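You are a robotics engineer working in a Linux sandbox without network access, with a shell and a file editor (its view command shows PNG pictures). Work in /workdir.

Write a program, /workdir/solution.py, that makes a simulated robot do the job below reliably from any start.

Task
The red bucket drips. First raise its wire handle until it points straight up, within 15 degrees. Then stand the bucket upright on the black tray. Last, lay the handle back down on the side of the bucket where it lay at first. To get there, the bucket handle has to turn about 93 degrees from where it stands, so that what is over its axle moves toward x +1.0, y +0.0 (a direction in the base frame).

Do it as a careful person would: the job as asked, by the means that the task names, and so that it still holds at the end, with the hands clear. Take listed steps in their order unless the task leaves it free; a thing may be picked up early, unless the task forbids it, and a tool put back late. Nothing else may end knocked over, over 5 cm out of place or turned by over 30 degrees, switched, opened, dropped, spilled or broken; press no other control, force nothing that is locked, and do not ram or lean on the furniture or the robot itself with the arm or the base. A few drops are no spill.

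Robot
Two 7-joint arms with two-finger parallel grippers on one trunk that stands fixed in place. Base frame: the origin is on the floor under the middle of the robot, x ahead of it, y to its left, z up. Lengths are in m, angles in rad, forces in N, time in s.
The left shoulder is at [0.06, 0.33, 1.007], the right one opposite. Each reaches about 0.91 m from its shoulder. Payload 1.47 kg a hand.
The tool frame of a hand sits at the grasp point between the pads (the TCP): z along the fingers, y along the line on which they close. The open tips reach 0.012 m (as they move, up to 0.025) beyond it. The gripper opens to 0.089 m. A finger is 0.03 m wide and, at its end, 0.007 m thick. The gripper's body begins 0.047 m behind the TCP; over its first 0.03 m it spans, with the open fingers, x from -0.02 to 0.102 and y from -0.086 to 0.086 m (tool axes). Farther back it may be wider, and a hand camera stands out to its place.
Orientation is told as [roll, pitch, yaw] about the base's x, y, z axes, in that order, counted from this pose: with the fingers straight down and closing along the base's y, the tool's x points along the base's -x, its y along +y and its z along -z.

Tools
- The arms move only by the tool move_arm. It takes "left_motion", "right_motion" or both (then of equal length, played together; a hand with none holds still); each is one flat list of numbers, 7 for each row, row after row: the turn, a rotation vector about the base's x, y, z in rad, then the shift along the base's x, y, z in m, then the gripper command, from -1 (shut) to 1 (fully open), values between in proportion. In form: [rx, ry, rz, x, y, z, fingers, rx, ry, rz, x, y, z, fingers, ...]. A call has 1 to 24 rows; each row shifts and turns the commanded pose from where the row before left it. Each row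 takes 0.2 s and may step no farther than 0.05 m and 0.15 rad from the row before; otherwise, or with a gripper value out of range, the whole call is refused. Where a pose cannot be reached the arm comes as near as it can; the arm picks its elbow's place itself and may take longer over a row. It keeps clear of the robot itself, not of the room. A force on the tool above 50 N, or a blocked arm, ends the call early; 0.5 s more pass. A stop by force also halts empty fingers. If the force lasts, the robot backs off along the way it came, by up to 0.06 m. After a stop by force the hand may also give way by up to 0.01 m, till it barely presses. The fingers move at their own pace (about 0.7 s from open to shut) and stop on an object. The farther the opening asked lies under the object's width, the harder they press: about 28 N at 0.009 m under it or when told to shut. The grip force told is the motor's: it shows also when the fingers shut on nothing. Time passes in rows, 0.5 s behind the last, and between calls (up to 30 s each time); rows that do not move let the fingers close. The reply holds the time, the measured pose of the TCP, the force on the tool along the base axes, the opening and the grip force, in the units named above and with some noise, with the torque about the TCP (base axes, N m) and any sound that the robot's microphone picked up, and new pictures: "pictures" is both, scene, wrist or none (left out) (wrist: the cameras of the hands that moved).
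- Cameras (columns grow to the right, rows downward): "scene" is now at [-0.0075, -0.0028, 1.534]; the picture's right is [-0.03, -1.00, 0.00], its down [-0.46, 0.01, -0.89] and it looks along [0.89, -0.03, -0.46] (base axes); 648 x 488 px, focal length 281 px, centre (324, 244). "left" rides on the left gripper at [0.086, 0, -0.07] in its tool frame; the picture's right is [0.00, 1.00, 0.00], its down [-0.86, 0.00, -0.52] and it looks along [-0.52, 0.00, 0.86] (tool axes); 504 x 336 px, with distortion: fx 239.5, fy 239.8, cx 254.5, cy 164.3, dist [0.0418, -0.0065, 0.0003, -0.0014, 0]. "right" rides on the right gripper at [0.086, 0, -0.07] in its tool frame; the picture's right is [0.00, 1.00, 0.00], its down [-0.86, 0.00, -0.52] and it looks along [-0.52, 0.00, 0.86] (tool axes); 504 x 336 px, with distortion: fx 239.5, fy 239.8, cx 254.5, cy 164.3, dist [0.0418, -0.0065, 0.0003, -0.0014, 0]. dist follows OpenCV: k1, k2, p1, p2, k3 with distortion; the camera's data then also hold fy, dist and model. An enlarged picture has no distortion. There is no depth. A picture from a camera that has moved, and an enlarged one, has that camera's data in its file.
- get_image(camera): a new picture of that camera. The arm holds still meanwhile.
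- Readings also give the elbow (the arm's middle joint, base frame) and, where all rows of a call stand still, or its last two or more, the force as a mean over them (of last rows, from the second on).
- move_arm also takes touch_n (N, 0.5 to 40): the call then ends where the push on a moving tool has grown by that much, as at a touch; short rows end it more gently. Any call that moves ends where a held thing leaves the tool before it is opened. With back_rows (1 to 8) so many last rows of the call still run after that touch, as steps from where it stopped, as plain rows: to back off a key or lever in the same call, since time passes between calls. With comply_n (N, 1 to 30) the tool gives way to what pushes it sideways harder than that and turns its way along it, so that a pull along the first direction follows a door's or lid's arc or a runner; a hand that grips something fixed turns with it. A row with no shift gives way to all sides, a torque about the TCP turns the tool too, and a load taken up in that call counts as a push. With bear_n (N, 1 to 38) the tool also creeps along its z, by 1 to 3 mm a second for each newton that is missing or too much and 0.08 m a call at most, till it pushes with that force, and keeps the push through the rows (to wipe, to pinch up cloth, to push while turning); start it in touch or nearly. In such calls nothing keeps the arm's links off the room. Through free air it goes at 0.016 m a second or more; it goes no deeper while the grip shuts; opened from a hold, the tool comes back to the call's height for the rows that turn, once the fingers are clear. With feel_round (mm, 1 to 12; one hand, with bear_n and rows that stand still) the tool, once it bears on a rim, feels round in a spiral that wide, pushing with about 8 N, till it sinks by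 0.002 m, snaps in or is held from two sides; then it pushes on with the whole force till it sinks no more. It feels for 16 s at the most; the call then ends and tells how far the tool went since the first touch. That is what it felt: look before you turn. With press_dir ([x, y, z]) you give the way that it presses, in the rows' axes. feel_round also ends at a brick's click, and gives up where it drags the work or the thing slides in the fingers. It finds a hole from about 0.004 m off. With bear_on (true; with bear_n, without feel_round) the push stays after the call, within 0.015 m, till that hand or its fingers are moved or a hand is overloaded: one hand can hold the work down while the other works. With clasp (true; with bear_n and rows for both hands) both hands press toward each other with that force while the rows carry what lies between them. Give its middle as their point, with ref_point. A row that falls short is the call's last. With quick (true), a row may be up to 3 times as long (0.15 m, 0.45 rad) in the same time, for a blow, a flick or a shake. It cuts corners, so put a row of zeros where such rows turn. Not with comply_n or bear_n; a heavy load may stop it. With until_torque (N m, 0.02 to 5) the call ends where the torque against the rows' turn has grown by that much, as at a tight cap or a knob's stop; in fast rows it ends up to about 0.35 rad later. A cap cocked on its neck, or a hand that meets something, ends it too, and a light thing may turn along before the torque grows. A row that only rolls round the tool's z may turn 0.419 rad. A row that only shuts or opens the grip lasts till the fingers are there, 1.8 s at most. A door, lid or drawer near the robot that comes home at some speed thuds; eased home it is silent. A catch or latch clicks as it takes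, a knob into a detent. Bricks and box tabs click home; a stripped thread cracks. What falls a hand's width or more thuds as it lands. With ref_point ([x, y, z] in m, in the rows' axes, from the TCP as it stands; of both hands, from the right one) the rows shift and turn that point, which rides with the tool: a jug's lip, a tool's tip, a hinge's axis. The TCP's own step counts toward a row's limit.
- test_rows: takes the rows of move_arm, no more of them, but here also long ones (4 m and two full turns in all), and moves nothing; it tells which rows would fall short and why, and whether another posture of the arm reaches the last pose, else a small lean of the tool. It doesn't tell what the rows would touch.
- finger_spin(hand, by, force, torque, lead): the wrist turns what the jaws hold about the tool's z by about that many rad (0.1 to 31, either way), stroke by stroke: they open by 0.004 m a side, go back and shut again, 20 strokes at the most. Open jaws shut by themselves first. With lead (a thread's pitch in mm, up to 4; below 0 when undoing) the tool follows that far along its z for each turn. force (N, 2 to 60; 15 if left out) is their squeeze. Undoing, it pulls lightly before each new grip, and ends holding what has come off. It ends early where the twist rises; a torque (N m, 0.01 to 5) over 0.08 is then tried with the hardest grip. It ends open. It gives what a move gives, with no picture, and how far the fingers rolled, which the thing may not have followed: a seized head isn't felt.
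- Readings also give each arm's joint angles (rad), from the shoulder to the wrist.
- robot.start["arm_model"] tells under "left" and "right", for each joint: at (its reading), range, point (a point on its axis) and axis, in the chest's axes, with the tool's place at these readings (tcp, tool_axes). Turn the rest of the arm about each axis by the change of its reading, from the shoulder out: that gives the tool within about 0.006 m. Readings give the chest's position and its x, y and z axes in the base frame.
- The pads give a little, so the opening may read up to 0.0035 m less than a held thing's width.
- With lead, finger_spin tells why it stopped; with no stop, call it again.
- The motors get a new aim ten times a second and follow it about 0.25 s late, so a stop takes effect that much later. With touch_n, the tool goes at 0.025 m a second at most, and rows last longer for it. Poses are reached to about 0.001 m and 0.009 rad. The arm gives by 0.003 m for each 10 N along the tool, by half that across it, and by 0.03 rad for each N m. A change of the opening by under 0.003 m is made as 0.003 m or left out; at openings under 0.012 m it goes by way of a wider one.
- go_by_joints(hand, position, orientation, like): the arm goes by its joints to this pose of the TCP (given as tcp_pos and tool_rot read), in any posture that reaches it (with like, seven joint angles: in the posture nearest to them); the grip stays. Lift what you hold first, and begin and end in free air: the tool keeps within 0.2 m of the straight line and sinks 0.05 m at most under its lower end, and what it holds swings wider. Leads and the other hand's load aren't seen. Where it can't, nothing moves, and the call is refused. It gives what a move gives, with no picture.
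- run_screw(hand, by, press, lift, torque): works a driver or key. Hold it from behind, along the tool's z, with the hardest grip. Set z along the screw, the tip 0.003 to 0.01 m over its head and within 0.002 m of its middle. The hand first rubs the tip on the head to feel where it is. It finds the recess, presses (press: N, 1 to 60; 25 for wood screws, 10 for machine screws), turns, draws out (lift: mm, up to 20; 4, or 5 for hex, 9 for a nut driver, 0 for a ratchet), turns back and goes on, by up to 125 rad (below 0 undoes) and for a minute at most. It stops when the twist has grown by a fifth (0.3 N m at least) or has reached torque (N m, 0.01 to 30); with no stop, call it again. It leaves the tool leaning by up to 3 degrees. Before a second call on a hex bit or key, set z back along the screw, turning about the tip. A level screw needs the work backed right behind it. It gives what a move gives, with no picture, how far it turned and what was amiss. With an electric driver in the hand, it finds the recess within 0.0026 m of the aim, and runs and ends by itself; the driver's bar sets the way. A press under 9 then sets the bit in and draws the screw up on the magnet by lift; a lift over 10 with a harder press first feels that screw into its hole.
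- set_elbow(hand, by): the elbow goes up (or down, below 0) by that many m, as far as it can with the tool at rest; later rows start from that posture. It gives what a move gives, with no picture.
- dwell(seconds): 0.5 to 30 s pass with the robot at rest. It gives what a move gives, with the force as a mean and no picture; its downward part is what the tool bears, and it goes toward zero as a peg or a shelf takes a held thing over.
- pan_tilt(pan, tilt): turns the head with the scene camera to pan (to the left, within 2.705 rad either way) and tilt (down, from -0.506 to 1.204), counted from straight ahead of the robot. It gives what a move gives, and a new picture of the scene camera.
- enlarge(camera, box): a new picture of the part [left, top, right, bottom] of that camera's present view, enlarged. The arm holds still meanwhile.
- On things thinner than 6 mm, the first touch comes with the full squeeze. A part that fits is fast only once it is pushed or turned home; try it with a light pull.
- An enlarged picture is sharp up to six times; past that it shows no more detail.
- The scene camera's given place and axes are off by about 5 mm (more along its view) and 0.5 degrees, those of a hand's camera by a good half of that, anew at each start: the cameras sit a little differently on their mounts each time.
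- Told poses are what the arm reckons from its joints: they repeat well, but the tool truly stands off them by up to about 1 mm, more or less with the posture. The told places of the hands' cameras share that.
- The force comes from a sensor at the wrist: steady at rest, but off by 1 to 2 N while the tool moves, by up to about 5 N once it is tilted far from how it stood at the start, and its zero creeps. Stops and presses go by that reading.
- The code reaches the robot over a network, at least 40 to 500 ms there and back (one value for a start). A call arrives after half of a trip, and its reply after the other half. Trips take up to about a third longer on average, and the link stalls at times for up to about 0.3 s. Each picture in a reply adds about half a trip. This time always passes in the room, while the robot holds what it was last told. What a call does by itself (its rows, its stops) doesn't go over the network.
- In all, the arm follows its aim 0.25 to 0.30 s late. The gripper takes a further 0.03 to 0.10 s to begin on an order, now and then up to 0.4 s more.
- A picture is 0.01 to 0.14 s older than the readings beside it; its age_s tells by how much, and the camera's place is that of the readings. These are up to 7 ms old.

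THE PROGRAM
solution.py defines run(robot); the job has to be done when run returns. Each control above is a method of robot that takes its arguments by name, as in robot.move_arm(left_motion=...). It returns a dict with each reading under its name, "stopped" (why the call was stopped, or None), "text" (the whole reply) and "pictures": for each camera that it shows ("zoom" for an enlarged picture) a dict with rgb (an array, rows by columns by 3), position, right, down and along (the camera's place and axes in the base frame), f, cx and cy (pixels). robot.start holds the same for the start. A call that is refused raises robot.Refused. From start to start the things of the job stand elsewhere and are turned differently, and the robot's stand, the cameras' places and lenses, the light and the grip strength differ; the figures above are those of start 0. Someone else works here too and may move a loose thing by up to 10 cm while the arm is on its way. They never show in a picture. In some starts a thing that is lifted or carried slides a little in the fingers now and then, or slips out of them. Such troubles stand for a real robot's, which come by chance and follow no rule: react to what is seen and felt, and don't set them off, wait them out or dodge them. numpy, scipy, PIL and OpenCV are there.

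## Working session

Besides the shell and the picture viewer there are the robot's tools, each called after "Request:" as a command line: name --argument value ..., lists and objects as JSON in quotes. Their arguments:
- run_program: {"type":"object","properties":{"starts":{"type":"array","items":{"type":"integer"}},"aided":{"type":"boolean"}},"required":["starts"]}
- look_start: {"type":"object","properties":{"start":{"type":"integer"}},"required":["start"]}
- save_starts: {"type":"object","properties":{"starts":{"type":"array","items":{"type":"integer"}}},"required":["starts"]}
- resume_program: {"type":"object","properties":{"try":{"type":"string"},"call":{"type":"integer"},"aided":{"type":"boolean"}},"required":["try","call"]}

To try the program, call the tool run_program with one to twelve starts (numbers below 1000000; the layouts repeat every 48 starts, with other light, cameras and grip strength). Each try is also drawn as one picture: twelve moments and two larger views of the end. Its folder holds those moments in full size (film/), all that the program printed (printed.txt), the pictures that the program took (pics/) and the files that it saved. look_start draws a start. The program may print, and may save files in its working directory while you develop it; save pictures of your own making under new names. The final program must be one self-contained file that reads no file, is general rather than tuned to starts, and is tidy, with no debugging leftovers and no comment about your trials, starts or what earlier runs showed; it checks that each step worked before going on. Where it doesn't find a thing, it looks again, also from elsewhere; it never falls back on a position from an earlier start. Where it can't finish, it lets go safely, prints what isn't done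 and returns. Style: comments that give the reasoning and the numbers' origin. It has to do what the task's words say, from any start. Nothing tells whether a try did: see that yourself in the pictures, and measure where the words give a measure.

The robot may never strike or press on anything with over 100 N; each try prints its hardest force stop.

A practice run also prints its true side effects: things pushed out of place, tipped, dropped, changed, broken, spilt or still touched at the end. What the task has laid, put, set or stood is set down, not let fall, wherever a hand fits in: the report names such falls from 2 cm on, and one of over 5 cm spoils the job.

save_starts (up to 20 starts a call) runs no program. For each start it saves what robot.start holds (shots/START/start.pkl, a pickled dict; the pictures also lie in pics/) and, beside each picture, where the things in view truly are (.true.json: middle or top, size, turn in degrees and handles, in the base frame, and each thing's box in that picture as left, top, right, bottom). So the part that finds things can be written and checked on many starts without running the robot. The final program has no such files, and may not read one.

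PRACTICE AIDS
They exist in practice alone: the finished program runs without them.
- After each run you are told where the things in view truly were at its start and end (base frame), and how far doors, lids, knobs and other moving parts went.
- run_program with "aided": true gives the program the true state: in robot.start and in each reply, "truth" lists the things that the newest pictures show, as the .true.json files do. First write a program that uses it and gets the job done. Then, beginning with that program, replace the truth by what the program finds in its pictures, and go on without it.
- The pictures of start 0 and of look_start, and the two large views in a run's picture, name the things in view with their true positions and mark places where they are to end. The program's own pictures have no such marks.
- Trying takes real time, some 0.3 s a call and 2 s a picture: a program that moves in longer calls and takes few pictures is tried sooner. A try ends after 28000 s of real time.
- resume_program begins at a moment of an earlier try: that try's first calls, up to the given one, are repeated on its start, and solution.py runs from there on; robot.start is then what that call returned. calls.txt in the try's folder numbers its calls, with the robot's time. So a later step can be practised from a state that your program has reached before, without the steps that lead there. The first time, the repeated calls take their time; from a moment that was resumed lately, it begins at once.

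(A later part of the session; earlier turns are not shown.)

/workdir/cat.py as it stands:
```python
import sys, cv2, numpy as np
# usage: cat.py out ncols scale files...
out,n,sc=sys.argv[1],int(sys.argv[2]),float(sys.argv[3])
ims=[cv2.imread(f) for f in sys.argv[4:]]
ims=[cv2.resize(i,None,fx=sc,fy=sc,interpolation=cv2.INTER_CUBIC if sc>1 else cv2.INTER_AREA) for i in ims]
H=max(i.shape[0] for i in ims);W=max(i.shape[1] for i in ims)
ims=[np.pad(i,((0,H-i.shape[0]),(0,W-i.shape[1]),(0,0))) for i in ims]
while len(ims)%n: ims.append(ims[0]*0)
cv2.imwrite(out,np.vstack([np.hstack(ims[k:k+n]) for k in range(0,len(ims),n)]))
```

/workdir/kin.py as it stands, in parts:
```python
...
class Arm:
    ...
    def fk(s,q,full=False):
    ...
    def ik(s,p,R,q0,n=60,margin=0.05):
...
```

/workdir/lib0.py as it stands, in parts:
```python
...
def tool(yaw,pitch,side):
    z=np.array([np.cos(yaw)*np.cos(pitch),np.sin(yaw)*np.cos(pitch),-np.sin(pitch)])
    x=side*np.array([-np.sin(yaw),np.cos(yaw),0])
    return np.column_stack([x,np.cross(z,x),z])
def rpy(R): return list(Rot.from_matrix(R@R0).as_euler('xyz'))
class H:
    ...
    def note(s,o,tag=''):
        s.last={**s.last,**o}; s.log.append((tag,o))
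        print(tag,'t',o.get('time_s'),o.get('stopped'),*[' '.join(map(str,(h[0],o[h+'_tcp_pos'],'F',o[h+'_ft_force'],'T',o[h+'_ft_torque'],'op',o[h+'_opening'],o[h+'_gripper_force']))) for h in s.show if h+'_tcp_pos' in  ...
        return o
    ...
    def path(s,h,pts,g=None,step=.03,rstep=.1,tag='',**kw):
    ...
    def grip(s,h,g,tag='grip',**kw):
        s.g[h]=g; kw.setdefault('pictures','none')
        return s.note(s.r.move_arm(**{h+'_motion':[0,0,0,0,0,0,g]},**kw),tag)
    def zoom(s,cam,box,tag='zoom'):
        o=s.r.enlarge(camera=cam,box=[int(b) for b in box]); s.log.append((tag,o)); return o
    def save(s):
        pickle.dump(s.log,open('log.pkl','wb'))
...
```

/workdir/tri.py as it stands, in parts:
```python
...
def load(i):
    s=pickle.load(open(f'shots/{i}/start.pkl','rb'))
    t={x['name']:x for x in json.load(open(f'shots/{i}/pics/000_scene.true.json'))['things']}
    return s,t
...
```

View /workdir/v/a.png

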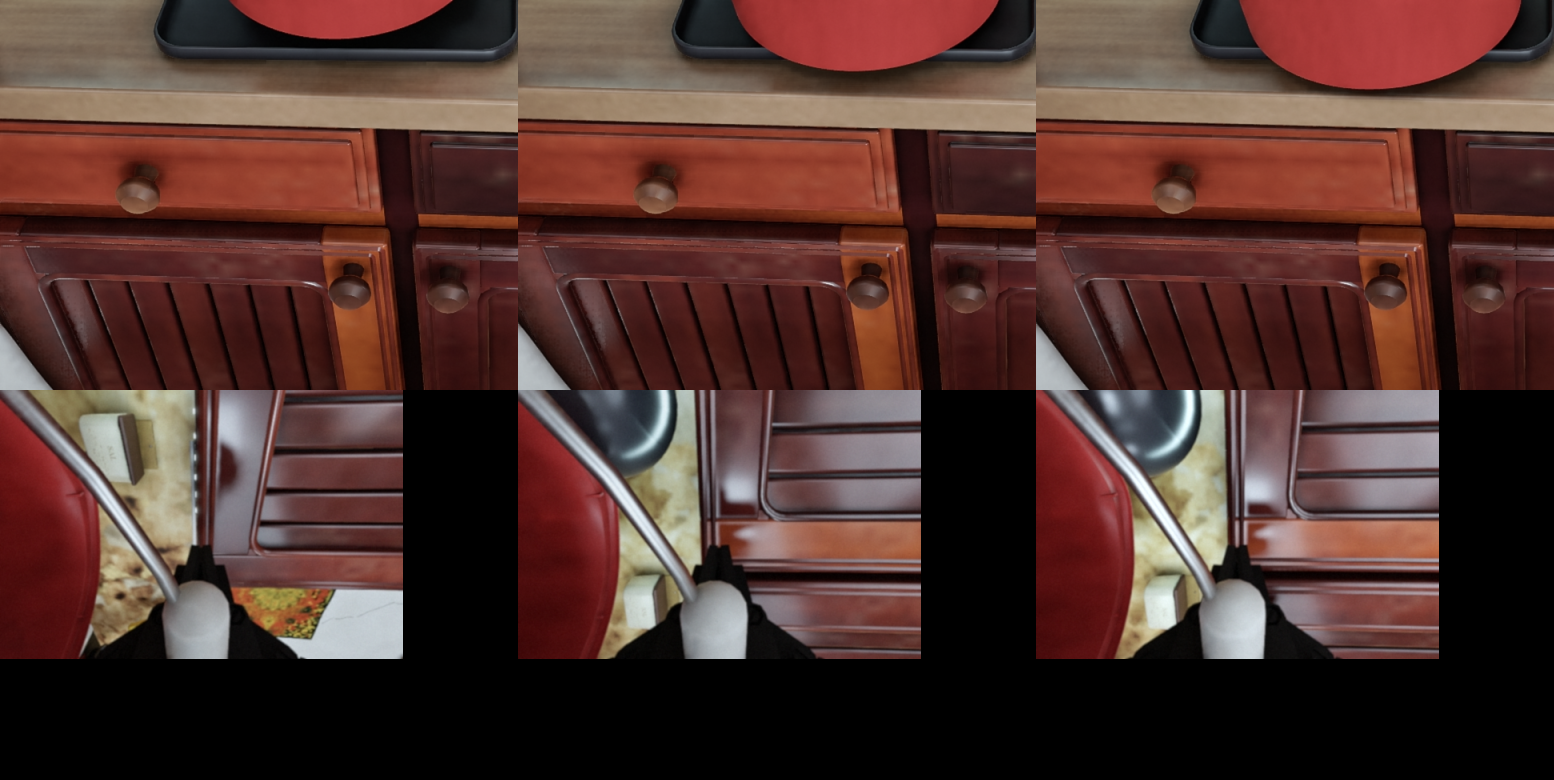

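```bash
cd /workdir; cat lib0.py > solution.py; cat >> solution.py <<'E'
def gcmd(w): return 2*w/0.0888-1
def run(robot):
    h=H(robot)
    T={t['name']:t for t in robot.start['truth']}
    G=np.array(T['bucket handle']['handles'][0]); C=np.array(T['bucket handle']['pivot'])
    u=C-G; u[2]=0; u/=np.linalg.norm(u); yaw=np.arctan2(u[1],u[0])
    d=np.radians
    def at(th,pitch,back=0.019,up=0):
        R=tool(yaw,d(pitch),1)
        return C+0.1455*(-u*np.sin(d(th))+np.array([0,0,np.cos(d(th))]))-back*R[:,2]+[0,0,up],R
    R=tool(yaw,0,1)
    h.note(robot.go_by_joints(hand='right',position=list(G-0.12*u),orientation=rpy(R),like=[1.2,-.9,-.26,2.7,-1.95,1.1,.3]),'joints')
    h.path('right',[at(93,-3,.04)],g=gcmd(.034))
    h.path('right',[at(93,-3,.012)],step=.005,tag='7 mm too deep',pictures='wrist')
    h.grip('right',-1,pictures='wrist')
    for th in (85,77,68):
        h.path('right',[at(k,90-k,.012) for k in (th+4,th)],rstep=.04,tag='pinched',pictures='wrist')
    h.grip('right',gcmd(.025),pictures='wrist')
    h.path('right',[at(68,25,.005)]+[at(th,25,.005) for th in range(64,-1,-4)],step=.012,tag='cage',pictures='wrist')
    h.grip('right',gcmd(.04),pictures='wrist')
    h.path('right',[at(0,0,.005)],tag='level',pictures='wrist')
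    h.grip('right',-1,pictures='wrist')
    h.path('right',[at(0,0,.005,.03)],step=.005,tag='lift',pictures='wrist')
    tr=np.array(T['serving tray']['centre'])
    R=tool(d(15),0,1)
    def over(dx,up): return np.array([tr[0]+dx,tr[1],1.3385+up])-.005*R[:,2],R
    for dx in (0,-.003,.003,-.006,.006):
        o=h.path('right',[over(dx,.03)],step=.015,tag='over %.3f'%dx,pictures='scene')
        if dx==0: h.zoom('scene',[100,100,360,300])
        for up in (.012,.008,.005,.002,0):
            o=h.path('right',[over(dx,up)],step=.004,tag='   %.3f'%up,pictures='wrist')
            if o['right_ft_force'][2]>-3: break
        h.grip('right',gcmd(.03),tag='   free',pictures='scene')
        if dx in(0,-.02): h.zoom('scene',[100,100,360,300])
        h.grip('right',-1)
        h.path('right',[over(dx,.03)],step=.008,tag='up')
    h.save()
E
```

```text
(no output)
```

Request:
run_program --starts '[9]' --aided true

```text
start 9: the program ran to its end; ended at 81 s after 48 calls; force stops 0; side effects: mop bucket/bail is still touched; picture: runs/009_start9/film.png
truly, at the start (base frame, m): bucket handle middle [0.497, -0.15, 1.186], turned to 93.0 degrees (shut 93.0, open -93.0); bucket middle [0.63, -0.15, 1.08], turned -90.0 degrees; serving tray middle [0.642, 0.147, 0.955], turned -89.0 degrees; igniter button middle [0.495, -0.312, 0.887], slid to -0.0 (shut 0.0, open 0.004); flowered tea towel loop middle [0.501, 0.52, 0.868], turned -90.0 degrees; bicycle tea towel middle [0.644, -0.49, 0.961], its own corners [[0.487, -0.312, 0.869], [0.487, -0.669, 0.867], [0.853, -0.665, 0.977], [0.855, -0.309, 0.977]], 85% lying open; butter dish middle [0.675, -0.465, 0.989], turned -65.0 degrees
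truly, at the end (base frame, m): bucket handle middle [0.637, 0.145, 1.351], turned to 2.7 degrees (shut 93.0, open -93.0); bucket middle [0.647, 0.15, 1.105], turned -77.0 degrees; serving tray middle [0.642, 0.147, 0.955], turned -89.0 degrees; counter bin lid middle [0.807, 0.295, 1.238], turned to -0.0 degrees (shut 0.0, open 80.0); fourth wall cupboard door middle [0.725, 0.295, 1.592], turned to 0.0 degrees (shut 0.0, open 100.0); fifth wall cupboard door middle [0.725, -0.079, 1.591], turned to 0.0 degrees (shut 0.0, open 100.0); counter bin middle [0.86, 0.295, 1.117], turned -90.0 degrees; tea box middle [0.855, 0.145, 1.002], turned -90.0 degrees; juice powder box middle [0.855, 0.072, 1.009], turned -90.0 degrees; flowered tea towel loop middle [0.501, 0.52, 0.868], turned -90.0 degrees; stock cube box middle [0.855, -0.005, 0.999], turned -90.0 degrees
truly, parts that move: bucket handle turns from 93 (shut) to -93 (open) degrees: 93 at the start, -0.8 to 93 on the way, 2.7 at the end; igniter button slides from 0 (shut) to 4 (open) mm: -0 at the start, -0 to -0 on the way, -0 at the end; right counter drawer slides from 0 (shut) to 328 (open) mm: 0 at the start, 0 to 0 on the way, 0 at the end; fifth wall cupboard door turns from 0 (shut) to 100 (open) degrees: 0 at the start, 0 to 0 on the way, 0 at the end; salt box lid turns from 0 (shut) to 85 (open) degrees: -0 at the start, -0 to -0 on the way, -0 at the end; counter bin lid turns from 0 (shut) to 80 (open) degrees: -0 at the start, -0 to -0 on the way, -0 at the end; fourth wall cupboard door turns from 0 (shut) to 100 (open) degrees: 0 at the start, 0 to 0 on the way, 0 at the end
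.347] F [0.7, -0.4, -4.4] T [0.08, -0.25, 0.18] op 0.0205 28.3 [2.2] [[0.666, 0.149, 1.091], -76.0, 4]
   0.005 t 56.8 None r [0.6399, 0.1447, 1.3467] F [0.8, -0.4, 0.7] T [-0.14, -0.46, 0.09] op 0.0205 27.6 [2.4] [[0.665, 0.149, 1.09], -76.0, 3]
   free t 58.9 None r [0.64, 0.1448, 1.3469] F [-0.2, -0.1, -2.1] T [0.03, -0.31, 0.11] op 0.03 0.1 [2.3] [[0.665, 0.149, 1.09], -76.0, 3]
grip t 60.2 None r [0.6401, 0.1449, 1.3467] F [0.1, 0.0, -2.0] T [0.01, -0.31, 0.11] op 0.0205 28.3 [2.3] [[0.665, 0.149, 1.09], -76.0, 3]
up t 61.5 None r [0.6407, 0.146, 1.364] F [0.2, -0.4, -6.0] T [0.03, -0.24, 0.16] op 0.0205 27.7 [5.0] [[0.658, 0.149, 1.107], -76.0, 1]
over -0.006 t 62.5 None r [0.6313, 0.1459, 1.3685] F [-0.1, -0.5, -6.6] T [0.02, -0.31, 0.19] op 0.022 2.1 [0.1] [[0.635, 0.147, 1.11], -75.0, 1]
   0.012 t 64.4 None r [0.6306, 0.1463, 1.3516] F [0.4, 0.1, -6.0] T [0.02, -0.3, 0.1] op 0.0205 28.4 [-0.7] [[0.633, 0.147, 1.094], -76.0, 0]
   0.008 t 65.7 None r [0.6314, 0.1456, 1.3477] F [0.6, -0.1, -3.5] T [0.2, -0.31, 0.09] op 0.0205 27.8 [2.4] [[0.628, 0.148, 1.091], -76.0, 3]
   0.005 t 67.0 None r [0.631, 0.1449, 1.3473] F [1.1, -0.5, 2.8] T [0.22, -0.4, 0.06] op 0.0205 28.0 [3.0] [[0.629, 0.148, 1.09], -76.0, 3]
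   free t 69.1 None r [0.631, 0.1452, 1.3476] F [0.2, -0.2, -2.1] T [0.03, -0.3, 0.15] op 0.03 0.2 [3.9] [[0.628, 0.147, 1.09], -76.0, 3]
grip t 70.3 None r [0.6311, 0.1452, 1.3472] F [0.1, -0.2, -1.9] T [0.02, -0.26, 0.15] op 0.0205 27.7 [3.9] [[0.628, 0.147, 1.09], -76.0, 3]
up t 71.7 None r [0.6317, 0.1463, 1.3631] F [-0.1, -0.4, -6.1] T [0.02, -0.3, 0.16] op 0.02 27.9 [0.1] [[0.633, 0.147, 1.106], -76.0, 0]
over 0.006 t 72.9 None r [0.6427, 0.1463, 1.3681] F [-0.2, -0.7, -6.6] T [-0.02, -0.31, 0.18] op 0.02 27.6 [-0.8] [[0.648, 0.149, 1.111], -77.0, 1]
   0.012 t 74.8 None r [0.643, 0.1449, 1.3519] F [0.1, 0.4, -4.7] T [0.04, -0.29, 0.1] op 0.02 28.1 [-0.2] [[0.645, 0.146, 1.095], -76.0, 0]
   0.008 t 76.1 None r [0.6416, 0.1454, 1.3519] F [-0.7, 0.3, 2.9] T [-0.07, -0.16, 0.1] op 0.02 28.4 [0.5] [[0.645, 0.147, 1.095], -76.0, 0]
   free t 78.2 None r [0.642, 0.1456, 1.3523] F [-0.1, -0.3, -1.8] T [0.02, -0.26, 0.15] op 0.0295 0.1 [0.1] [[0.645, 0.147, 1.094], -76.0, 0]
grip t 79.6 None r [0.642, 0.1457, 1.3519] F [0.1, -0.5, -1.8] T [0.01, -0.27, 0.19] op 0.0205 27.8 [0.2] [[0.645, 0.147, 1.094], -76.0, 0]
up t 81.0 None r [0.6447, 0.1469, 1.3621] F [0.4, -0.2, -6.0] T [0.01, -0.3, 0.16] op 0.02 28.0 [2.7] [[0.647, 0.15, 1.105], -76.0, 1]
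```

```bash
cd /workdir; cut -c1-200 runs/009_start9/printed.txt | sed 's/ T \[[^]]*\]//; s/ None / /' | head -34;  P=runs/009_start9/pics;  python3 cat.py v/a.png 3 0.8 $(ls $P/*_zoom.png) $(ls $P/*_scene.png | sed -n '2p') $(ls $P/*_right.png | sed -n '2p;5p;11p')
```

```text
joints t 4.1 r [0.3635, -0.1496, 1.1852] F [0.4, -0.3, -2.3] op 0.0887 0.1 [93.0] [[0.63, -0.15, 1.08], -90.0, 0]
 t 5.4 r [0.4453, -0.151, 1.183] F [0.5, -0.5, -2.0] op 0.034 0.0 [93.0] [[0.63, -0.15, 1.08], -90.0, 0]
7 mm too deep t 7.4 r [0.4732, -0.1493, 1.1851] F [-0.7, 0.1, -1.6] op 0.034 0.3 [93.0] [[0.635, -0.15, 1.08], -90.0, 0]
grip t 8.7 r [0.4728, -0.1492, 1.1851] F [-0.4, 0.0, -2.1] op 0.0208 27.5 [92.7] [[0.635, -0.15, 1.08], -90.0, 0]
pinched t 10.4 r [0.4731, -0.1502, 1.206] F [1.0, -0.4, -3.8] op 0.0208 28.6 [91.4] [[0.629, -0.151, 1.087], -90.0, 4]
pinched t 12.1 r [0.4762, -0.1494, 1.229] F [0.7, -0.7, -3.7] op 0.0205 27.8 [91.2] [[0.621, -0.15, 1.095], -90.0, 9]
pinched t 14.0 r [0.4841, -0.1497, 1.2522] F [1.3, -0.2, -2.9] op 0.0205 27.5 [91.1] [[0.614, -0.15, 1.102], -90.0, 15]
grip t 15.2 r [0.4836, -0.1495, 1.2524] F [-0.6, 0.0, -1.7] op 0.0255 0.4 [92.2] [[0.614, -0.15, 1.102], -90.0, 15]
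cage t 19.8 r [0.6266, -0.1502, 1.3404] F [0.5, -0.4, -1.5] op 0.0255 0.1 [7.4] [[0.647, -0.151, 1.08], -90.0, 0]
grip t 21.1 r [0.6264, -0.1506, 1.3404] F [0.3, -0.4, -1.2] op 0.0405 0.0 [7.4] [[0.647, -0.151, 1.08], -90.0, 0]
level t 23.0 r [0.6253, -0.1503, 1.3389] F [0.4, -0.4, -2.0] op 0.0405 0.1 [7.4] [[0.647, -0.151, 1.08], -90.0, 0]
grip t 25.0 r [0.6249, -0.1513, 1.3388] F [0.3, -0.6, -2.0] op 0.02 28.4 [6.8] [[0.646, -0.152, 1.082], -90.0, 0]
lift t 27.1 r [0.625, -0.1488, 1.3691] F [0.6, -0.1, -6.4] op 0.02 27.9 [7.3] [[0.649, -0.152, 1.113], -90.0, 1]
over 0.000 t 32.2 r [0.637, 0.1449, 1.3691] F [0.4, -0.4, -6.3] op 0.02 28.1 [6.9] [[0.658, 0.148, 1.113], -75.0, 0]
   0.012 t 35.2 r [0.6371, 0.1463, 1.3501] F [0.1, -0.4, -5.6] op 0.02 27.8 [7.2] [[0.659, 0.151, 1.094], -75.0, 0]
   0.008 t 36.2 r [0.6364, 0.1449, 1.347] F [-0.8, -0.3, -2.5] op 0.02 28.1 [4.7] [[0.664, 0.149, 1.091], -75.0, 3]
   free t 37.9 r [0.6363, 0.1448, 1.3468] F [0.3, -0.4, -1.9] op 0.03 0.0 [3.4] [[0.663, 0.148, 1.09], -75.0, 3]
grip t 39.6 r [0.6364, 0.1449, 1.3463] F [0.5, -0.4, -1.9] op 0.02 28.0 [3.3] [[0.663, 0.148, 1.09], -75.0, 3]
up t 41.0 r [0.6375, 0.146, 1.3685] F [0.0, -0.9, -6.4] op 0.02 29.0 [6.3] [[0.658, 0.15, 1.112], -75.0, 0]
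over -0.003 t 41.9 r [0.6347, 0.1461, 1.3683] F [0.3, -0.3, -6.2] op 0.02 27.5 [6.3] [[0.655, 0.15, 1.112], -75.0, 0]
   0.012 t 43.8 r [0.6344, 0.1453, 1.3511] F [-0.1, -0.2, -5.9] op 0.02 28.1 [6.1] [[0.655, 0.147, 1.095], -75.0, 1]
   0.008 t 45.1 r [0.6332, 0.1458, 1.3474] F [-0.7, -0.5, -3.2] op 0.02 28.0 [4.0] [[0.657, 0.149, 1.091], -75.0, 2]
   0.005 t 46.5 r [0.6332, 0.1451, 1.3466] F [-1.9, 0.7, 2.6] op 0.0205 27.7 [2.5] [[0.658, 0.149, 1.09], -76.0, 3]
   free t 48.6 r [0.6334, 0.1452, 1.347] F [0.3, -0.5, -1.7] op 0.03 0.1 [2.6] [[0.658, 0.15, 1.09], -76.0, 3]
grip t 50.1 r [0.6336, 0.1454, 1.3464] F [0.4, -0.5, -1.7] op 0.0205 27.8 [2.5] [[0.658, 0.15, 1.09], -76.0, 3]
up t 51.5 r [0.6359, 0.1459, 1.3636] F [0.2, -0.5, -6.3] op 0.0205 28.5 [5.3] [[0.654, 0.149, 1.107], -76.0, 1]
over 0.003 t 52.5 r [0.64, 0.1452, 1.3695] F [-0.1, -0.2, -5.9] op 0.0205 28.3 [5.3] [[0.658, 0.148, 1.113], -75.0, 1]
   0.012 t 54.4 r [0.6392, 0.1469, 1.3503] F [0.4, -0.1, -5.8] op 0.0205 28.2 [4.5] [[0.66, 0.149, 1.094], -76.0, 2]
   0.008 t 55.7 r [0.6407, 0.1452, 1.347] F [0.7, -0.4, -4.4] op 0.0205 28.3 [2.2] [[0.666, 0.149, 1.091], -76.0, 4]
   0.005 t 56.8 r [0.6399, 0.1447, 1.3467] F [0.8, -0.4, 0.7] op 0.0205 27.6 [2.4] [[0.665, 0.149, 1.09], -76.0, 3]
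   free t 58.9 r [0.64, 0.1448, 1.3469] F [-0.2, -0.1, -2.1] op 0.03 0.1 [2.3] [[0.665, 0.149, 1.09], -76.0, 3]
grip t 60.2 r [0.6401, 0.1449, 1.3467] F [0.1, 0.0, -2.0] op 0.0205 28.3 [2.3] [[0.665, 0.149, 1.09], -76.0, 3]
up t 61.5 r [0.6407, 0.146, 1.364] F [0.2, -0.4, -6.0] op 0.0205 27.7 [5.0] [[0.658, 0.149, 1.107], -76.0, 1]
over -0.006 t 62.5 r [0.6313, 0.1459, 1.3685] F [-0.1, -0.5, -6.6] op 0.022 2.1 [0.1] [[0.635, 0.147, 1.11], -75.0, 1]
```

View /workdir/v/a.png

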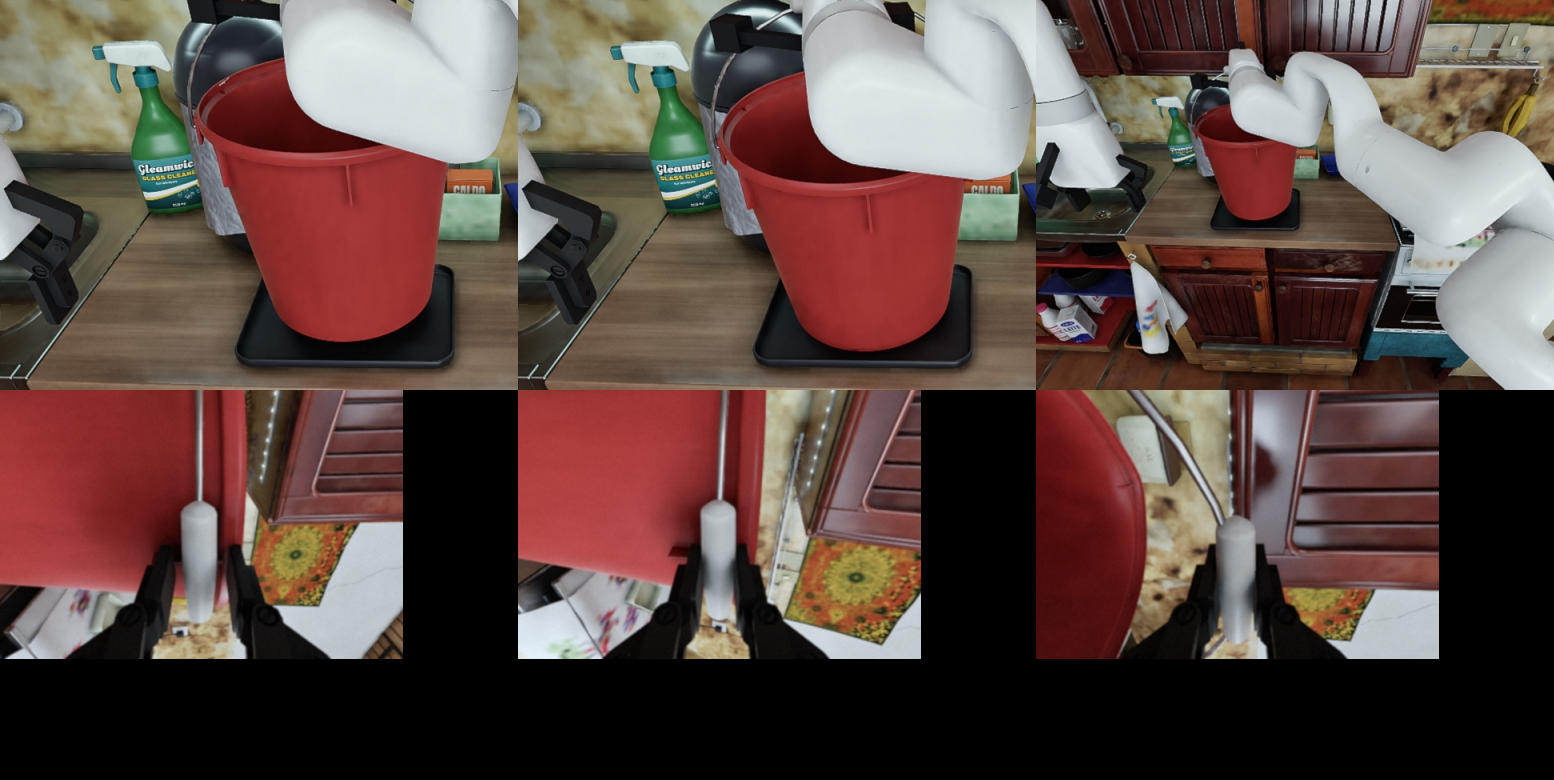

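```bash
cd /workdir; python3 - <<'E'
import pickle
L=pickle.load(open('runs/009_start9/log.pkl','rb'))
seen={}
for tag,o in L:
    for t in o.get('truth',[]) or []: seen[t['name']]=t
for k in seen:
    if 'bin' in k or 'door' in k or 'box' in k or 'spray' in k: print(seen[k])
E
cat > motion.py <<'E'
import numpy as np
from scipy.spatial.transform import Rotation

UP = np.array([0.0, 0.0, 1.0])
rad = np.radians

COUNTER_Z = 0.948
AXLE_HEIGHT = 0.245
RIM_TOP = 0.020
RIM_RADIUS = 0.138
HANDLE_RADIUS = 0.1455
GRIP_RADIUS = 0.0102
LYING = rad(93)
TRAY_HEIGHT = 0.014

FULL_OPENING = 0.0888
SLACK = 0.030
TIP_REACH = 0.024
DOWNWARD = np.diag([-1.0, 1.0, -1.0])


class Setback(Exception):
    pass


def heading(yaw):
    return np.array([np.cos(yaw), np.sin(yaw), 0.0])


class Hand:
    def __init__(self, robot, name):
        self.robot, self.name = robot, name
        self.side = 1 if name == 'left' else -1
        self.opening = FULL_OPENING
        self.note(robot.start)
        self.aim = self.pose()

    def note(self, reply):
        self.reply = reply
        return reply

    def read(self, what):
        return np.array(self.reply[f'{self.name}_{what}'])

    def pose(self):
        return self.read('tcp_pos'), Rotation.from_euler('xyz', self.read('tool_rot')).as_matrix() @ DOWNWARD

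    def axes(self, yaw, pitch):
        z = heading(yaw) * np.cos(pitch) - UP * np.sin(pitch)
        x = heading(yaw - self.side * np.pi / 2)
        return np.column_stack([x, np.cross(z, x), z])

    def rows(self, poses, step, turn):
        rows = []
        place, axes = self.aim
        for goal, goal_axes in poses:
            spin = Rotation.from_matrix(goal_axes @ axes.T).as_rotvec()
            n = int(np.ceil(max(np.linalg.norm(goal - place) / step, np.linalg.norm(spin) / turn, 1)))
            rows += [np.r_[spin / n, (goal - place) / n, 2 * self.opening / FULL_OPENING - 1]] * n
            place, axes = goal, goal_axes
        return rows

    def motion(self, rows):
        return {f'{self.name}_motion': np.concatenate(rows).tolist()}

    def move(self, *poses, step=0.03, turn=0.1):
        rows = self.rows(poses, step, turn)
        for first in range(0, len(rows), 24):
            self.note(self.robot.move_arm(**self.motion(rows[first:first + 24]), pictures='none'))
            if self.reply['stopped']:
                self.aim = self.pose()
                raise Setback(f'the {self.name} arm was stopped: {self.reply["stopped"]}')
        self.aim = poses[-1]
        if np.linalg.norm(self.pose()[0] - self.aim[0]) > 0.006:
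            print('SHORT', self.pose()[0], self.aim[0], self.reply['text'][:600])
            self.aim = self.pose()

    def jaws(self, opening):
        self.opening = opening
        self.move(self.aim)

    def shift(self, by, **pace):
        self.move((self.aim[0] + by, self.aim[1]), **pace)

    def parking(self):
        return np.array([0.32, self.side * 0.45, 1.28]), self.axes(0, rad(10))

    def unfold(self):
        place, axes = self.parking()
        like = [1.0, -0.9, -0.2, 2.7, -1.6, 1.0, 0.0] if self.side > 0 else [1.2, -0.9, -0.2, 2.7, -1.8, 1.1, 0.3]
        self.note(self.robot.go_by_joints(hand=self.name, position=place.tolist(), like=like,
                  orientation=Rotation.from_matrix(axes @ DOWNWARD).as_euler('xyz').tolist()))
        self.aim = place, axes
E
cat > post2.py <<'E'
from kin import *
np.set_printoptions(precision=2,suppress=True,linewidth=200)
rng=np.random.default_rng(1)
for nm,A,s in(('L',L,1),('R',Rr,-1)):
  for p in ([.32,s*.45,1.28],[.33,s*.40,1.33]):
    out=[]
    for k in range(60):
        q,e=A.ik(np.array(p),tool(0,np.radians(10),-s),A.at+rng.normal(0,1,7)+[0,0,0,1,-1,-1,2.5])
        if e<1e-3 and abs(q[2])<1.2 and q[1]<0:
            _,_,P,_=A.fk(q,True); out.append(np.r_[q,P[3],P[4]])
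    out=np.array(out); print(nm,p); print(out[np.argsort(out[:,0])][::3])
E
python3 post2.py
```

```text
{'name': 'stock cube box', 'centre': [0.855, -0.005, 0.999], 'size': [0.068, 0.034, 0.095], 'yaw': -90.0, 'tilt': 0, 'foot_top_z': [0.952, 1.047]}
{'name': 'fifth wall cupboard door', 'centre': [0.725, -0.079, 1.591], 'handles': [[0.692, 0.07, 1.372]], 'moves': 'turns', 'axis': [0.0, 0.0, 1.0], 'pivot': [0.715, -0.257, 1.334], 'now': 0.0, 'shut_open': [0.0, 100.0]}
{'name': 'salt box lid', 'centre': [0.997, -0.155, 1.185], 'handles': [[0.959, -0.155, 1.185]], 'moves': 'turns', 'axis': [0.0, 1.0, 0.0], 'pivot': [1.033, -0.155, 1.185], 'now': -0.0, 'shut_open': [0.0, 85.0]}
{'name': 'counter bin lid', 'centre': [0.807, 0.295, 1.238], 'handles': [[0.744, 0.295, 1.192]], 'moves': 'turns', 'axis': [0.0, 1.0, 0.0], 'pivot': [0.86, 0.295, 1.186], 'now': -0.0, 'shut_open': [0.0, 80.0]}
{'name': 'fourth wall cupboard door', 'centre': [0.725, 0.295, 1.592], 'handles': [[0.692, 0.448, 1.372]], 'moves': 'turns', 'axis': [0.0, 0.0, 1.0], 'pivot': [0.715, 0.112, 1.334], 'now': 0.0, 'shut_open': [0.0, 100.0]}
{'name': 'counter bin', 'centre': [0.86, 0.295, 1.117], 'size': [0.2, 0.2, 0.338], 'yaw': -90.0, 'tilt': 0, 'foot_top_z': [0.948, 1.286]}
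{'name': 'juice powder box', 'centre': [0.855, 0.072, 1.009], 'size': [0.068, 0.034, 0.115], 'yaw': -90.0, 'tilt': 0, 'foot_top_z': [0.952, 1.067]}
{'name': 'tea box', 'centre': [0.855, 0.145, 1.002], 'size': [0.068, 0.034, 0.1], 'yaw': -90.0, 'tilt': 0, 'foot_top_z': [0.952, 1.052]}
{'name': 'coffee filter box', 'centre': [0.91, 0.065, 1.034], 'size': [0.11, 0.034, 0.165], 'yaw': -90.0, 'tilt': 0, 'foot_top_z': [0.952, 1.117]}
L [0.32, 0.45, 1.28]
[[-0.54 -0.86 -0.44  2.27 -2.21 -0.91  0.27 -0.11  0.25  1.23  0.08  0.52  1.34]
 [ 0.05 -1.07 -0.43  2.17 -2.99 -0.66  1.05 -0.17  0.36  1.19  0.09  0.49  1.39]
 [ 0.34 -1.65 -0.47  2.68 -0.71  0.66 -1.42 -0.21  0.45  1.03  0.06  0.46  1.25]
 [ 0.57 -1.75 -0.45  2.65 -0.97  0.85 -1.23 -0.18  0.51  1.    0.06  0.48  1.25]
 [ 0.71 -1.81 -0.42  2.63 -1.09  0.97 -1.16 -0.15  0.54  0.98  0.06  0.48  1.25]
 [ 0.87 -1.87 -0.36  2.62 -1.19  1.11 -1.09 -0.11  0.57  0.97  0.07  0.48  1.26]
 [ 0.97 -1.91 -0.32  2.61 -1.25  1.2  -1.06 -0.09  0.58  0.96  0.07  0.49  1.26]
 [ 1.17 -1.95 -0.23  2.6  -1.33  1.36 -1.02 -0.04  0.6   0.94  0.07  0.49  1.26]
 [ 1.28 -1.97 -0.17  2.59 -1.38  1.46 -1.   -0.01  0.61  0.94  0.07  0.49  1.26]
 [ 1.29 -1.97 -0.17  2.59 -1.38  1.47 -1.   -0.01  0.61  0.94  0.07  0.49  1.26]
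 [ 1.55 -1.43 -0.07  2.35  1.67 -1.61  2.48  0.06  0.61  1.1   0.08  0.39  1.37]
 [ 1.96 -1.97  0.19  2.59 -1.64  2.04 -0.97  0.16  0.6   0.94  0.07  0.49  1.26]
 [ 2.04 -1.95  0.23  2.59 -1.67  2.1  -0.98  0.18  0.6   0.95  0.07  0.49  1.26]
 [ 2.22 -1.91  0.32  2.59 -1.75  2.26 -1.    0.22  0.57  0.96  0.07  0.49  1.26]
 [ 2.55 -1.79  0.44  2.62 -1.98  2.57 -1.11  0.29  0.51  0.99  0.07  0.48  1.26]
 [ 2.67 -1.73  0.47  2.64 -2.11  2.68 -1.19  0.31  0.49  1.01  0.06  0.48  1.25]]
L [0.33, 0.4, 1.33]
[[-0.59 -0.87 -0.25  2.11 -2.25 -0.93  0.54 -0.11  0.24  1.24  0.09  0.47  1.41]
 [-0.36 -0.91 -0.27  2.07 -2.48 -0.82  0.74 -0.13  0.27  1.23  0.1   0.46  1.42]
 [-0.01 -0.97 -0.24  2.02 -2.98 -0.71  1.23 -0.15  0.34  1.21  0.1   0.43  1.44]
 [ 0.17 -1.01 -0.2   2.02  3.   -0.71  1.52 -0.15  0.38  1.21  0.1   0.4   1.45]
 [ 0.57 -1.53 -0.31  2.54 -0.89  0.79 -1.12 -0.18  0.5   1.07  0.08  0.43  1.31]
 [ 0.74 -1.58 -0.29  2.52 -1.04  0.93 -1.02 -0.15  0.54  1.06  0.08  0.44  1.31]
 [ 0.85 -1.61 -0.28  2.5  -1.12  1.02 -0.97 -0.12  0.56  1.05  0.08  0.44  1.31]
 [ 1.07 -1.66 -0.22  2.49 -1.25  1.21 -0.9  -0.07  0.59  1.03  0.08  0.45  1.31]
 [ 1.57 -1.72 -0.05  2.47 -1.49  1.66 -0.82  0.06  0.63  1.01  0.08  0.45  1.32]
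 [ 1.73 -1.73  0.01  2.47 -1.56  1.81 -0.81  0.11  0.62  1.01  0.08  0.45  1.32]
 [ 1.93 -1.72  0.08  2.47 -1.65  1.99 -0.82  0.16  0.61  1.02  0.08  0.45  1.32]
 [ 2.36 -1.66  0.22  2.49 -1.9   2.38 -0.9   0.26  0.55  1.03  0.08  0.45  1.31]
 [ 2.52 -1.62  0.26  2.51 -2.03  2.52 -0.97  0.29  0.51  1.04  0.08  0.44  1.31]
 [ 2.67 -1.58  0.28  2.53 -2.2   2.65 -1.08  0.32  0.48  1.05  0.08  0.44  1.31]]
R [0.32, -0.45, 1.28]
[[-1.59 -1.28  0.05  2.59  1.45  1.61 -2.89  0.07 -0.06  1.14  0.07 -0.38  1.3 ]
 [-0.59 -0.84 -0.43  2.28 -2.16 -0.94  0.23 -0.11 -0.24  1.24  0.08 -0.52  1.34]
 [-0.48 -1.36 -0.18  2.67  0.77  0.7  -2.5  -0.19 -0.21  1.12  0.07 -0.39  1.28]
 [ 0.2  -1.13 -0.38  2.17  3.   -0.66  1.35 -0.18 -0.4   1.18  0.09 -0.47  1.4 ]
 [ 0.35 -1.65 -0.47  2.68 -0.72  0.67 -1.41 -0.21 -0.45  1.03  0.06 -0.46  1.25]
 [ 0.56 -1.75 -0.46  2.65 -0.97  0.84 -1.24 -0.18 -0.51  1.    0.06 -0.48  1.25]
 [ 0.79 -1.84 -0.39  2.62 -1.14  1.04 -1.12 -0.13 -0.55  0.97  0.07 -0.48  1.26]
 [ 1.16 -1.95 -0.24  2.6  -1.33  1.36 -1.02 -0.05 -0.6   0.95  0.07 -0.49  1.26]
 [ 1.28 -1.97 -0.17  2.59 -1.38  1.46 -1.   -0.01 -0.61  0.94  0.07 -0.49  1.26]
 [ 1.28 -1.97 -0.17  2.59 -1.38  1.46 -1.   -0.01 -0.61  0.94  0.07 -0.49  1.26]
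 [ 1.92 -1.97  0.17  2.59 -1.62  2.   -0.97  0.15 -0.61  0.94  0.07 -0.49  1.26]
 [ 2.51 -1.8   0.43  2.62 -1.95  2.53 -1.09  0.29 -0.52  0.99  0.07 -0.49  1.26]
 [ 2.62 -1.76  0.46  2.63 -2.05  2.63 -1.16  0.31 -0.5   1.    0.06 -0.48  1.25]
 [ 2.75 -1.7   0.48  2.65 -2.22  2.74 -1.27  0.32 -0.47  1.02  0.06 -0.47  1.25]]
R [0.33, -0.4, 1.33]
[[-0.91 -0.82 -0.16  2.15 -2.01 -1.12  0.36 -0.06 -0.19  1.24  0.09 -0.47  1.4 ]
 [-0.08 -0.96 -0.26  2.03 -2.86 -0.73  1.1  -0.15 -0.33  1.22  0.1  -0.43  1.44]
 [ 0.01 -0.97 -0.24  2.02 -3.   -0.71  1.25 -0.15 -0.34  1.21  0.1  -0.42  1.44]
 [ 0.65 -1.55 -0.3   2.53 -0.96  0.85 -1.07 -0.16 -0.52  1.06  0.08 -0.44  1.31]
 [ 1.1  -1.66 -0.21  2.49 -1.27  1.24 -0.89 -0.06 -0.6   1.03  0.08 -0.45  1.31]
 [ 1.31 -1.7  -0.15  2.48 -1.38  1.43 -0.85 -0.01 -0.62  1.02  0.08 -0.45  1.32]
 [ 1.38 -1.71 -0.12  2.47 -1.41  1.49 -0.84  0.01 -0.62  1.02  0.08 -0.45  1.32]
 [ 1.8  -1.72  0.03  2.47 -1.6   1.88 -0.82  0.13 -0.62  1.01  0.08 -0.45  1.32]
 [ 2.19 -1.69  0.17  2.48 -1.79  2.23 -0.86  0.22 -0.58  1.02  0.08 -0.45  1.32]
 [ 2.52 -1.62  0.26  2.51 -2.03  2.52 -0.97  0.29 -0.51  1.04  0.08 -0.44  1.31]
 [ 2.66 -1.59  0.28  2.53 -2.18  2.64 -1.07  0.31 -0.48  1.05  0.08 -0.44  1.31]
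 [ 2.72 -1.57  0.29  2.54 -2.26  2.68 -1.12  0.32 -0.46  1.06  0.08 -0.43  1.31]]
```

```bash
cd /workdir; python3 - <<'E'
s=open('motion.py').read()
i=s.index("    def parking(self):")
s=s[:i]+'''    def park(self):
        self.move((np.array([0.32, self.side * 0.43, 1.33]), self.axes(0, rad(10))), step=0.04, turn=0.12)

    def weight(self):
        self.note(self.robot.dwell(seconds=0.6))
        return -self.read('ft_force')[2]

    def at_tip(self, tip, yaw, pitch):
        axes = self.axes(yaw, pitch)
        pad_up = UP * np.cos(pitch) + heading(yaw) * np.sin(pitch)
        return tip - TIP_REACH * axes[:, 2] + SLACK / 2 * pad_up, axes

    def cradling(self, grip, yaw, pitch):
        axes = self.axes(yaw, pitch)
        pad_up = UP * np.cos(pitch) + heading(yaw) * np.sin(pitch)
        return grip - 0.005 * axes[:, 2] + (SLACK / 2 - GRIP_RADIUS) * pad_up, axes

    def around(self, grip, yaw, pitch, back=0.005):
        axes = self.axes(yaw, pitch)
        return grip - back * axes[:, 2], axes


class Bucket:
    def __init__(self, axle, yaw, swing):
        self.axle, self.yaw, self.swing = np.array(axle, float), yaw, swing

    def beside(self, out, up):
        return self.axle - out * heading(self.yaw) + up * UP

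    def grip(self, swing=None):
        swing = self.swing if swing is None else swing
        return self.beside(HANDLE_RADIUS * np.sin(swing), HANDLE_RADIUS * np.cos(swing))
'''
open('motion.py','w').write(s)
E
cat motion.py > solution.py; cat >> solution.py <<'E'

import pickle
LOG=[]
T={}
def rec(tag,o,hand=None):
    for t in o.get('truth',[]) or []: T[t['name']]=t
    LOG.append((tag,{k:v for k,v in o.items()},None if hand is None else dict(hand.reply),dict(T)))
    b,h=T['bucket'],T['bucket handle']
    print(f'{tag:12s}',b['centre'],b['yaw'],'tilt',b['tilt'],'swing',h['now'],'tray',T['serving tray']['centre'][:2], '' if hand is None else (hand.reply['time_s'],hand.read('tcp_pos').tolist(),hand.read('ft_force').tolist(),float(hand.read('opening')),np.round(hand.read('joint angles'),1).tolist()))
def truth():
    h=T['bucket handle']; a=np.array(h['axis']); C=np.array(h['pivot']); g=np.array(h['handles'][0])
    yaw=rad(T['bucket']['yaw']+90)
    u=heading(yaw)
    return Bucket(C,yaw,np.arctan2(-(g-C)@u,(g-C)[2]))
def close(hand,tag):
    rec(tag,hand.robot.get_image(camera=hand.name),hand); return truth()
def zoom(robot,scene,P,size,tag):
    d=P-scene['position']; z=d@scene['along']
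    c=np.array([scene['cx']+scene['f']*(d@scene['right'])/z,scene['cy']+scene['f']*(d@scene['down'])/z]); r=size*scene['f']/z*np.array([1.33,1])
    rec(tag,robot.enlarge(camera='scene',box=[int(v) for v in np.r_[np.maximum(c-r,0),np.minimum(c+r,[648,488])]]))
def survey(robot,tag):
    o=robot.get_image(camera='scene'); rec(tag,o); s=o['pictures']['scene']
    zoom(robot,s,truth().axle-[0,0,.04],.25,tag+'_zb')
    zoom(robot,s,np.array(T['serving tray']['centre'])+[.03,0,.12],.26,tag+'_zt')
    return truth()
def rim_pass(hand,b):
    out=0.143
    return [hand.at_tip(b.beside(out,up),b.yaw,rad(p)) for up,p in((-.023,0),(0,0),(.016,10),(.031,20))]
def arc(hand,b,a0,a1):
    return [hand.cradling(b.grip(a),b.yaw,rad(23)) for a in np.linspace(a0,a1,int(abs(a1-a0)/rad(5))+2)]
def run(robot):
    try: job(robot)
    finally: pickle.dump(LOG,open('log.pkl','wb'))
def job(robot):
    rec('start',robot.start)
    L,R=Hand(robot,'left'),Hand(robot,'right')
    for h in(L,R):
        h.opening=SLACK; h.park(); close(h,'park')
    robot.pan_tilt(pan=0.05,tilt=0.55)
    b=survey(robot,'survey')
    h=R
    h.move(h.around(b.grip(),b.yaw,0,.09)); b=close(h,'front')
    h.move(h.around(b.grip(),b.yaw,0,.05)); b=close(h,'near')
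    rec('near_zoom',robot.enlarge(camera='right',box=[130,60,380,336]),h)
    P=rim_pass(h,b)
    h.move(P[0],step=.006); close(h,'entry')
    h.move(*P[1:],h.cradling(b.grip(rad(66)),b.yaw,rad(23)),step=.006,turn=.05); close(h,'lifted')
    h.move(*arc(h,b,rad(66),rad(1.5)),step=.015); close(h,'top')
    h.jaws(.05); close(h,'open')
    h.shift(-.07*h.aim[1][:,2],step=.012); close(h,'backed')
    h.opening=SLACK; h.park()
    b=survey(robot,'standing')
    h=L; yaw=b.yaw-rad(35)
    pre=h.around(b.grip(),yaw,0,.08)
    print(robot.test_rows(**h.motion(h.rows([pre,h.around(b.grip(),yaw,0),h.around(b.grip()+[0,0,.025],yaw,0)],1,3)))['text'][:500])
    h.move(pre); b=close(h,'pre')
    h.opening=.055; h.move(h.around(b.grip(),yaw,0),step=.012); close(h,'around')
    w0=h.weight()
    h.jaws(0); close(h,'pinched')
    h.shift(.023*UP,step=.005); print('weight',h.weight()-w0); b=close(h,'hanging')
    tr=np.array(T['serving tray']['centre'])
    d=tr-b.axle; d[2]=0; p0=h.aim[0]; ax=h.aim[1]
    x=min(0,d[0])-.03
    h.move((p0+[x,.05,0],ax),(p0+[x,d[1],0],ax),step=.018); close(h,'carried')
    b=survey(robot,'over')
    d=np.array(T['serving tray']['centre'])-b.axle; d[2]=0
    h.shift(d,step=.008); close(h,'over2'); w1=h.weight()
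    h.shift(-.005*UP,step=.003)
    for k in range(10):
        h.shift(-.002*UP); w=h.weight(); print('   ',round(w-w0,1),h.pose()[0][2])
        if w1-w>3.3: break
    close(h,'down')
    h.jaws(.045); b=close(h,'released')
    h.move(h.around(b.grip(),b.yaw,rad(28)),turn=.08); b=close(h,'square')
    h.move(h.around(b.grip(),b.yaw,rad(28))); h.jaws(0); close(h,'pinch2')
    h.move(*[h.around(b.grip(b.swing+rad(a)),b.yaw,rad(28-a)) for a in(4,8,12)],turn=.04); close(h,'tipped')
    h.opening=SLACK; a=b.swing+rad(12)
    h.move(h.cradling(b.grip(a),b.yaw,rad(16))); close(h,'slack')
    h.move(*arc(h,b,a+rad(4),rad(66)),step=.012,turn=.05); b=close(h,'low')
    P=rim_pass(h,b)
    h.move(*P[:0:-1],step=.006,turn=.05); close(h,'rimpassed')
    h.opening=.045; h.move(h.around(b.grip(LYING),b.yaw,0,.022),step=.004); close(h,'laid')
    h.shift(-.07*h.aim[1][:,2],step=.012); close(h,'backed')
    h.park(); survey(robot,'end')
E
```

```text
(no output)
```

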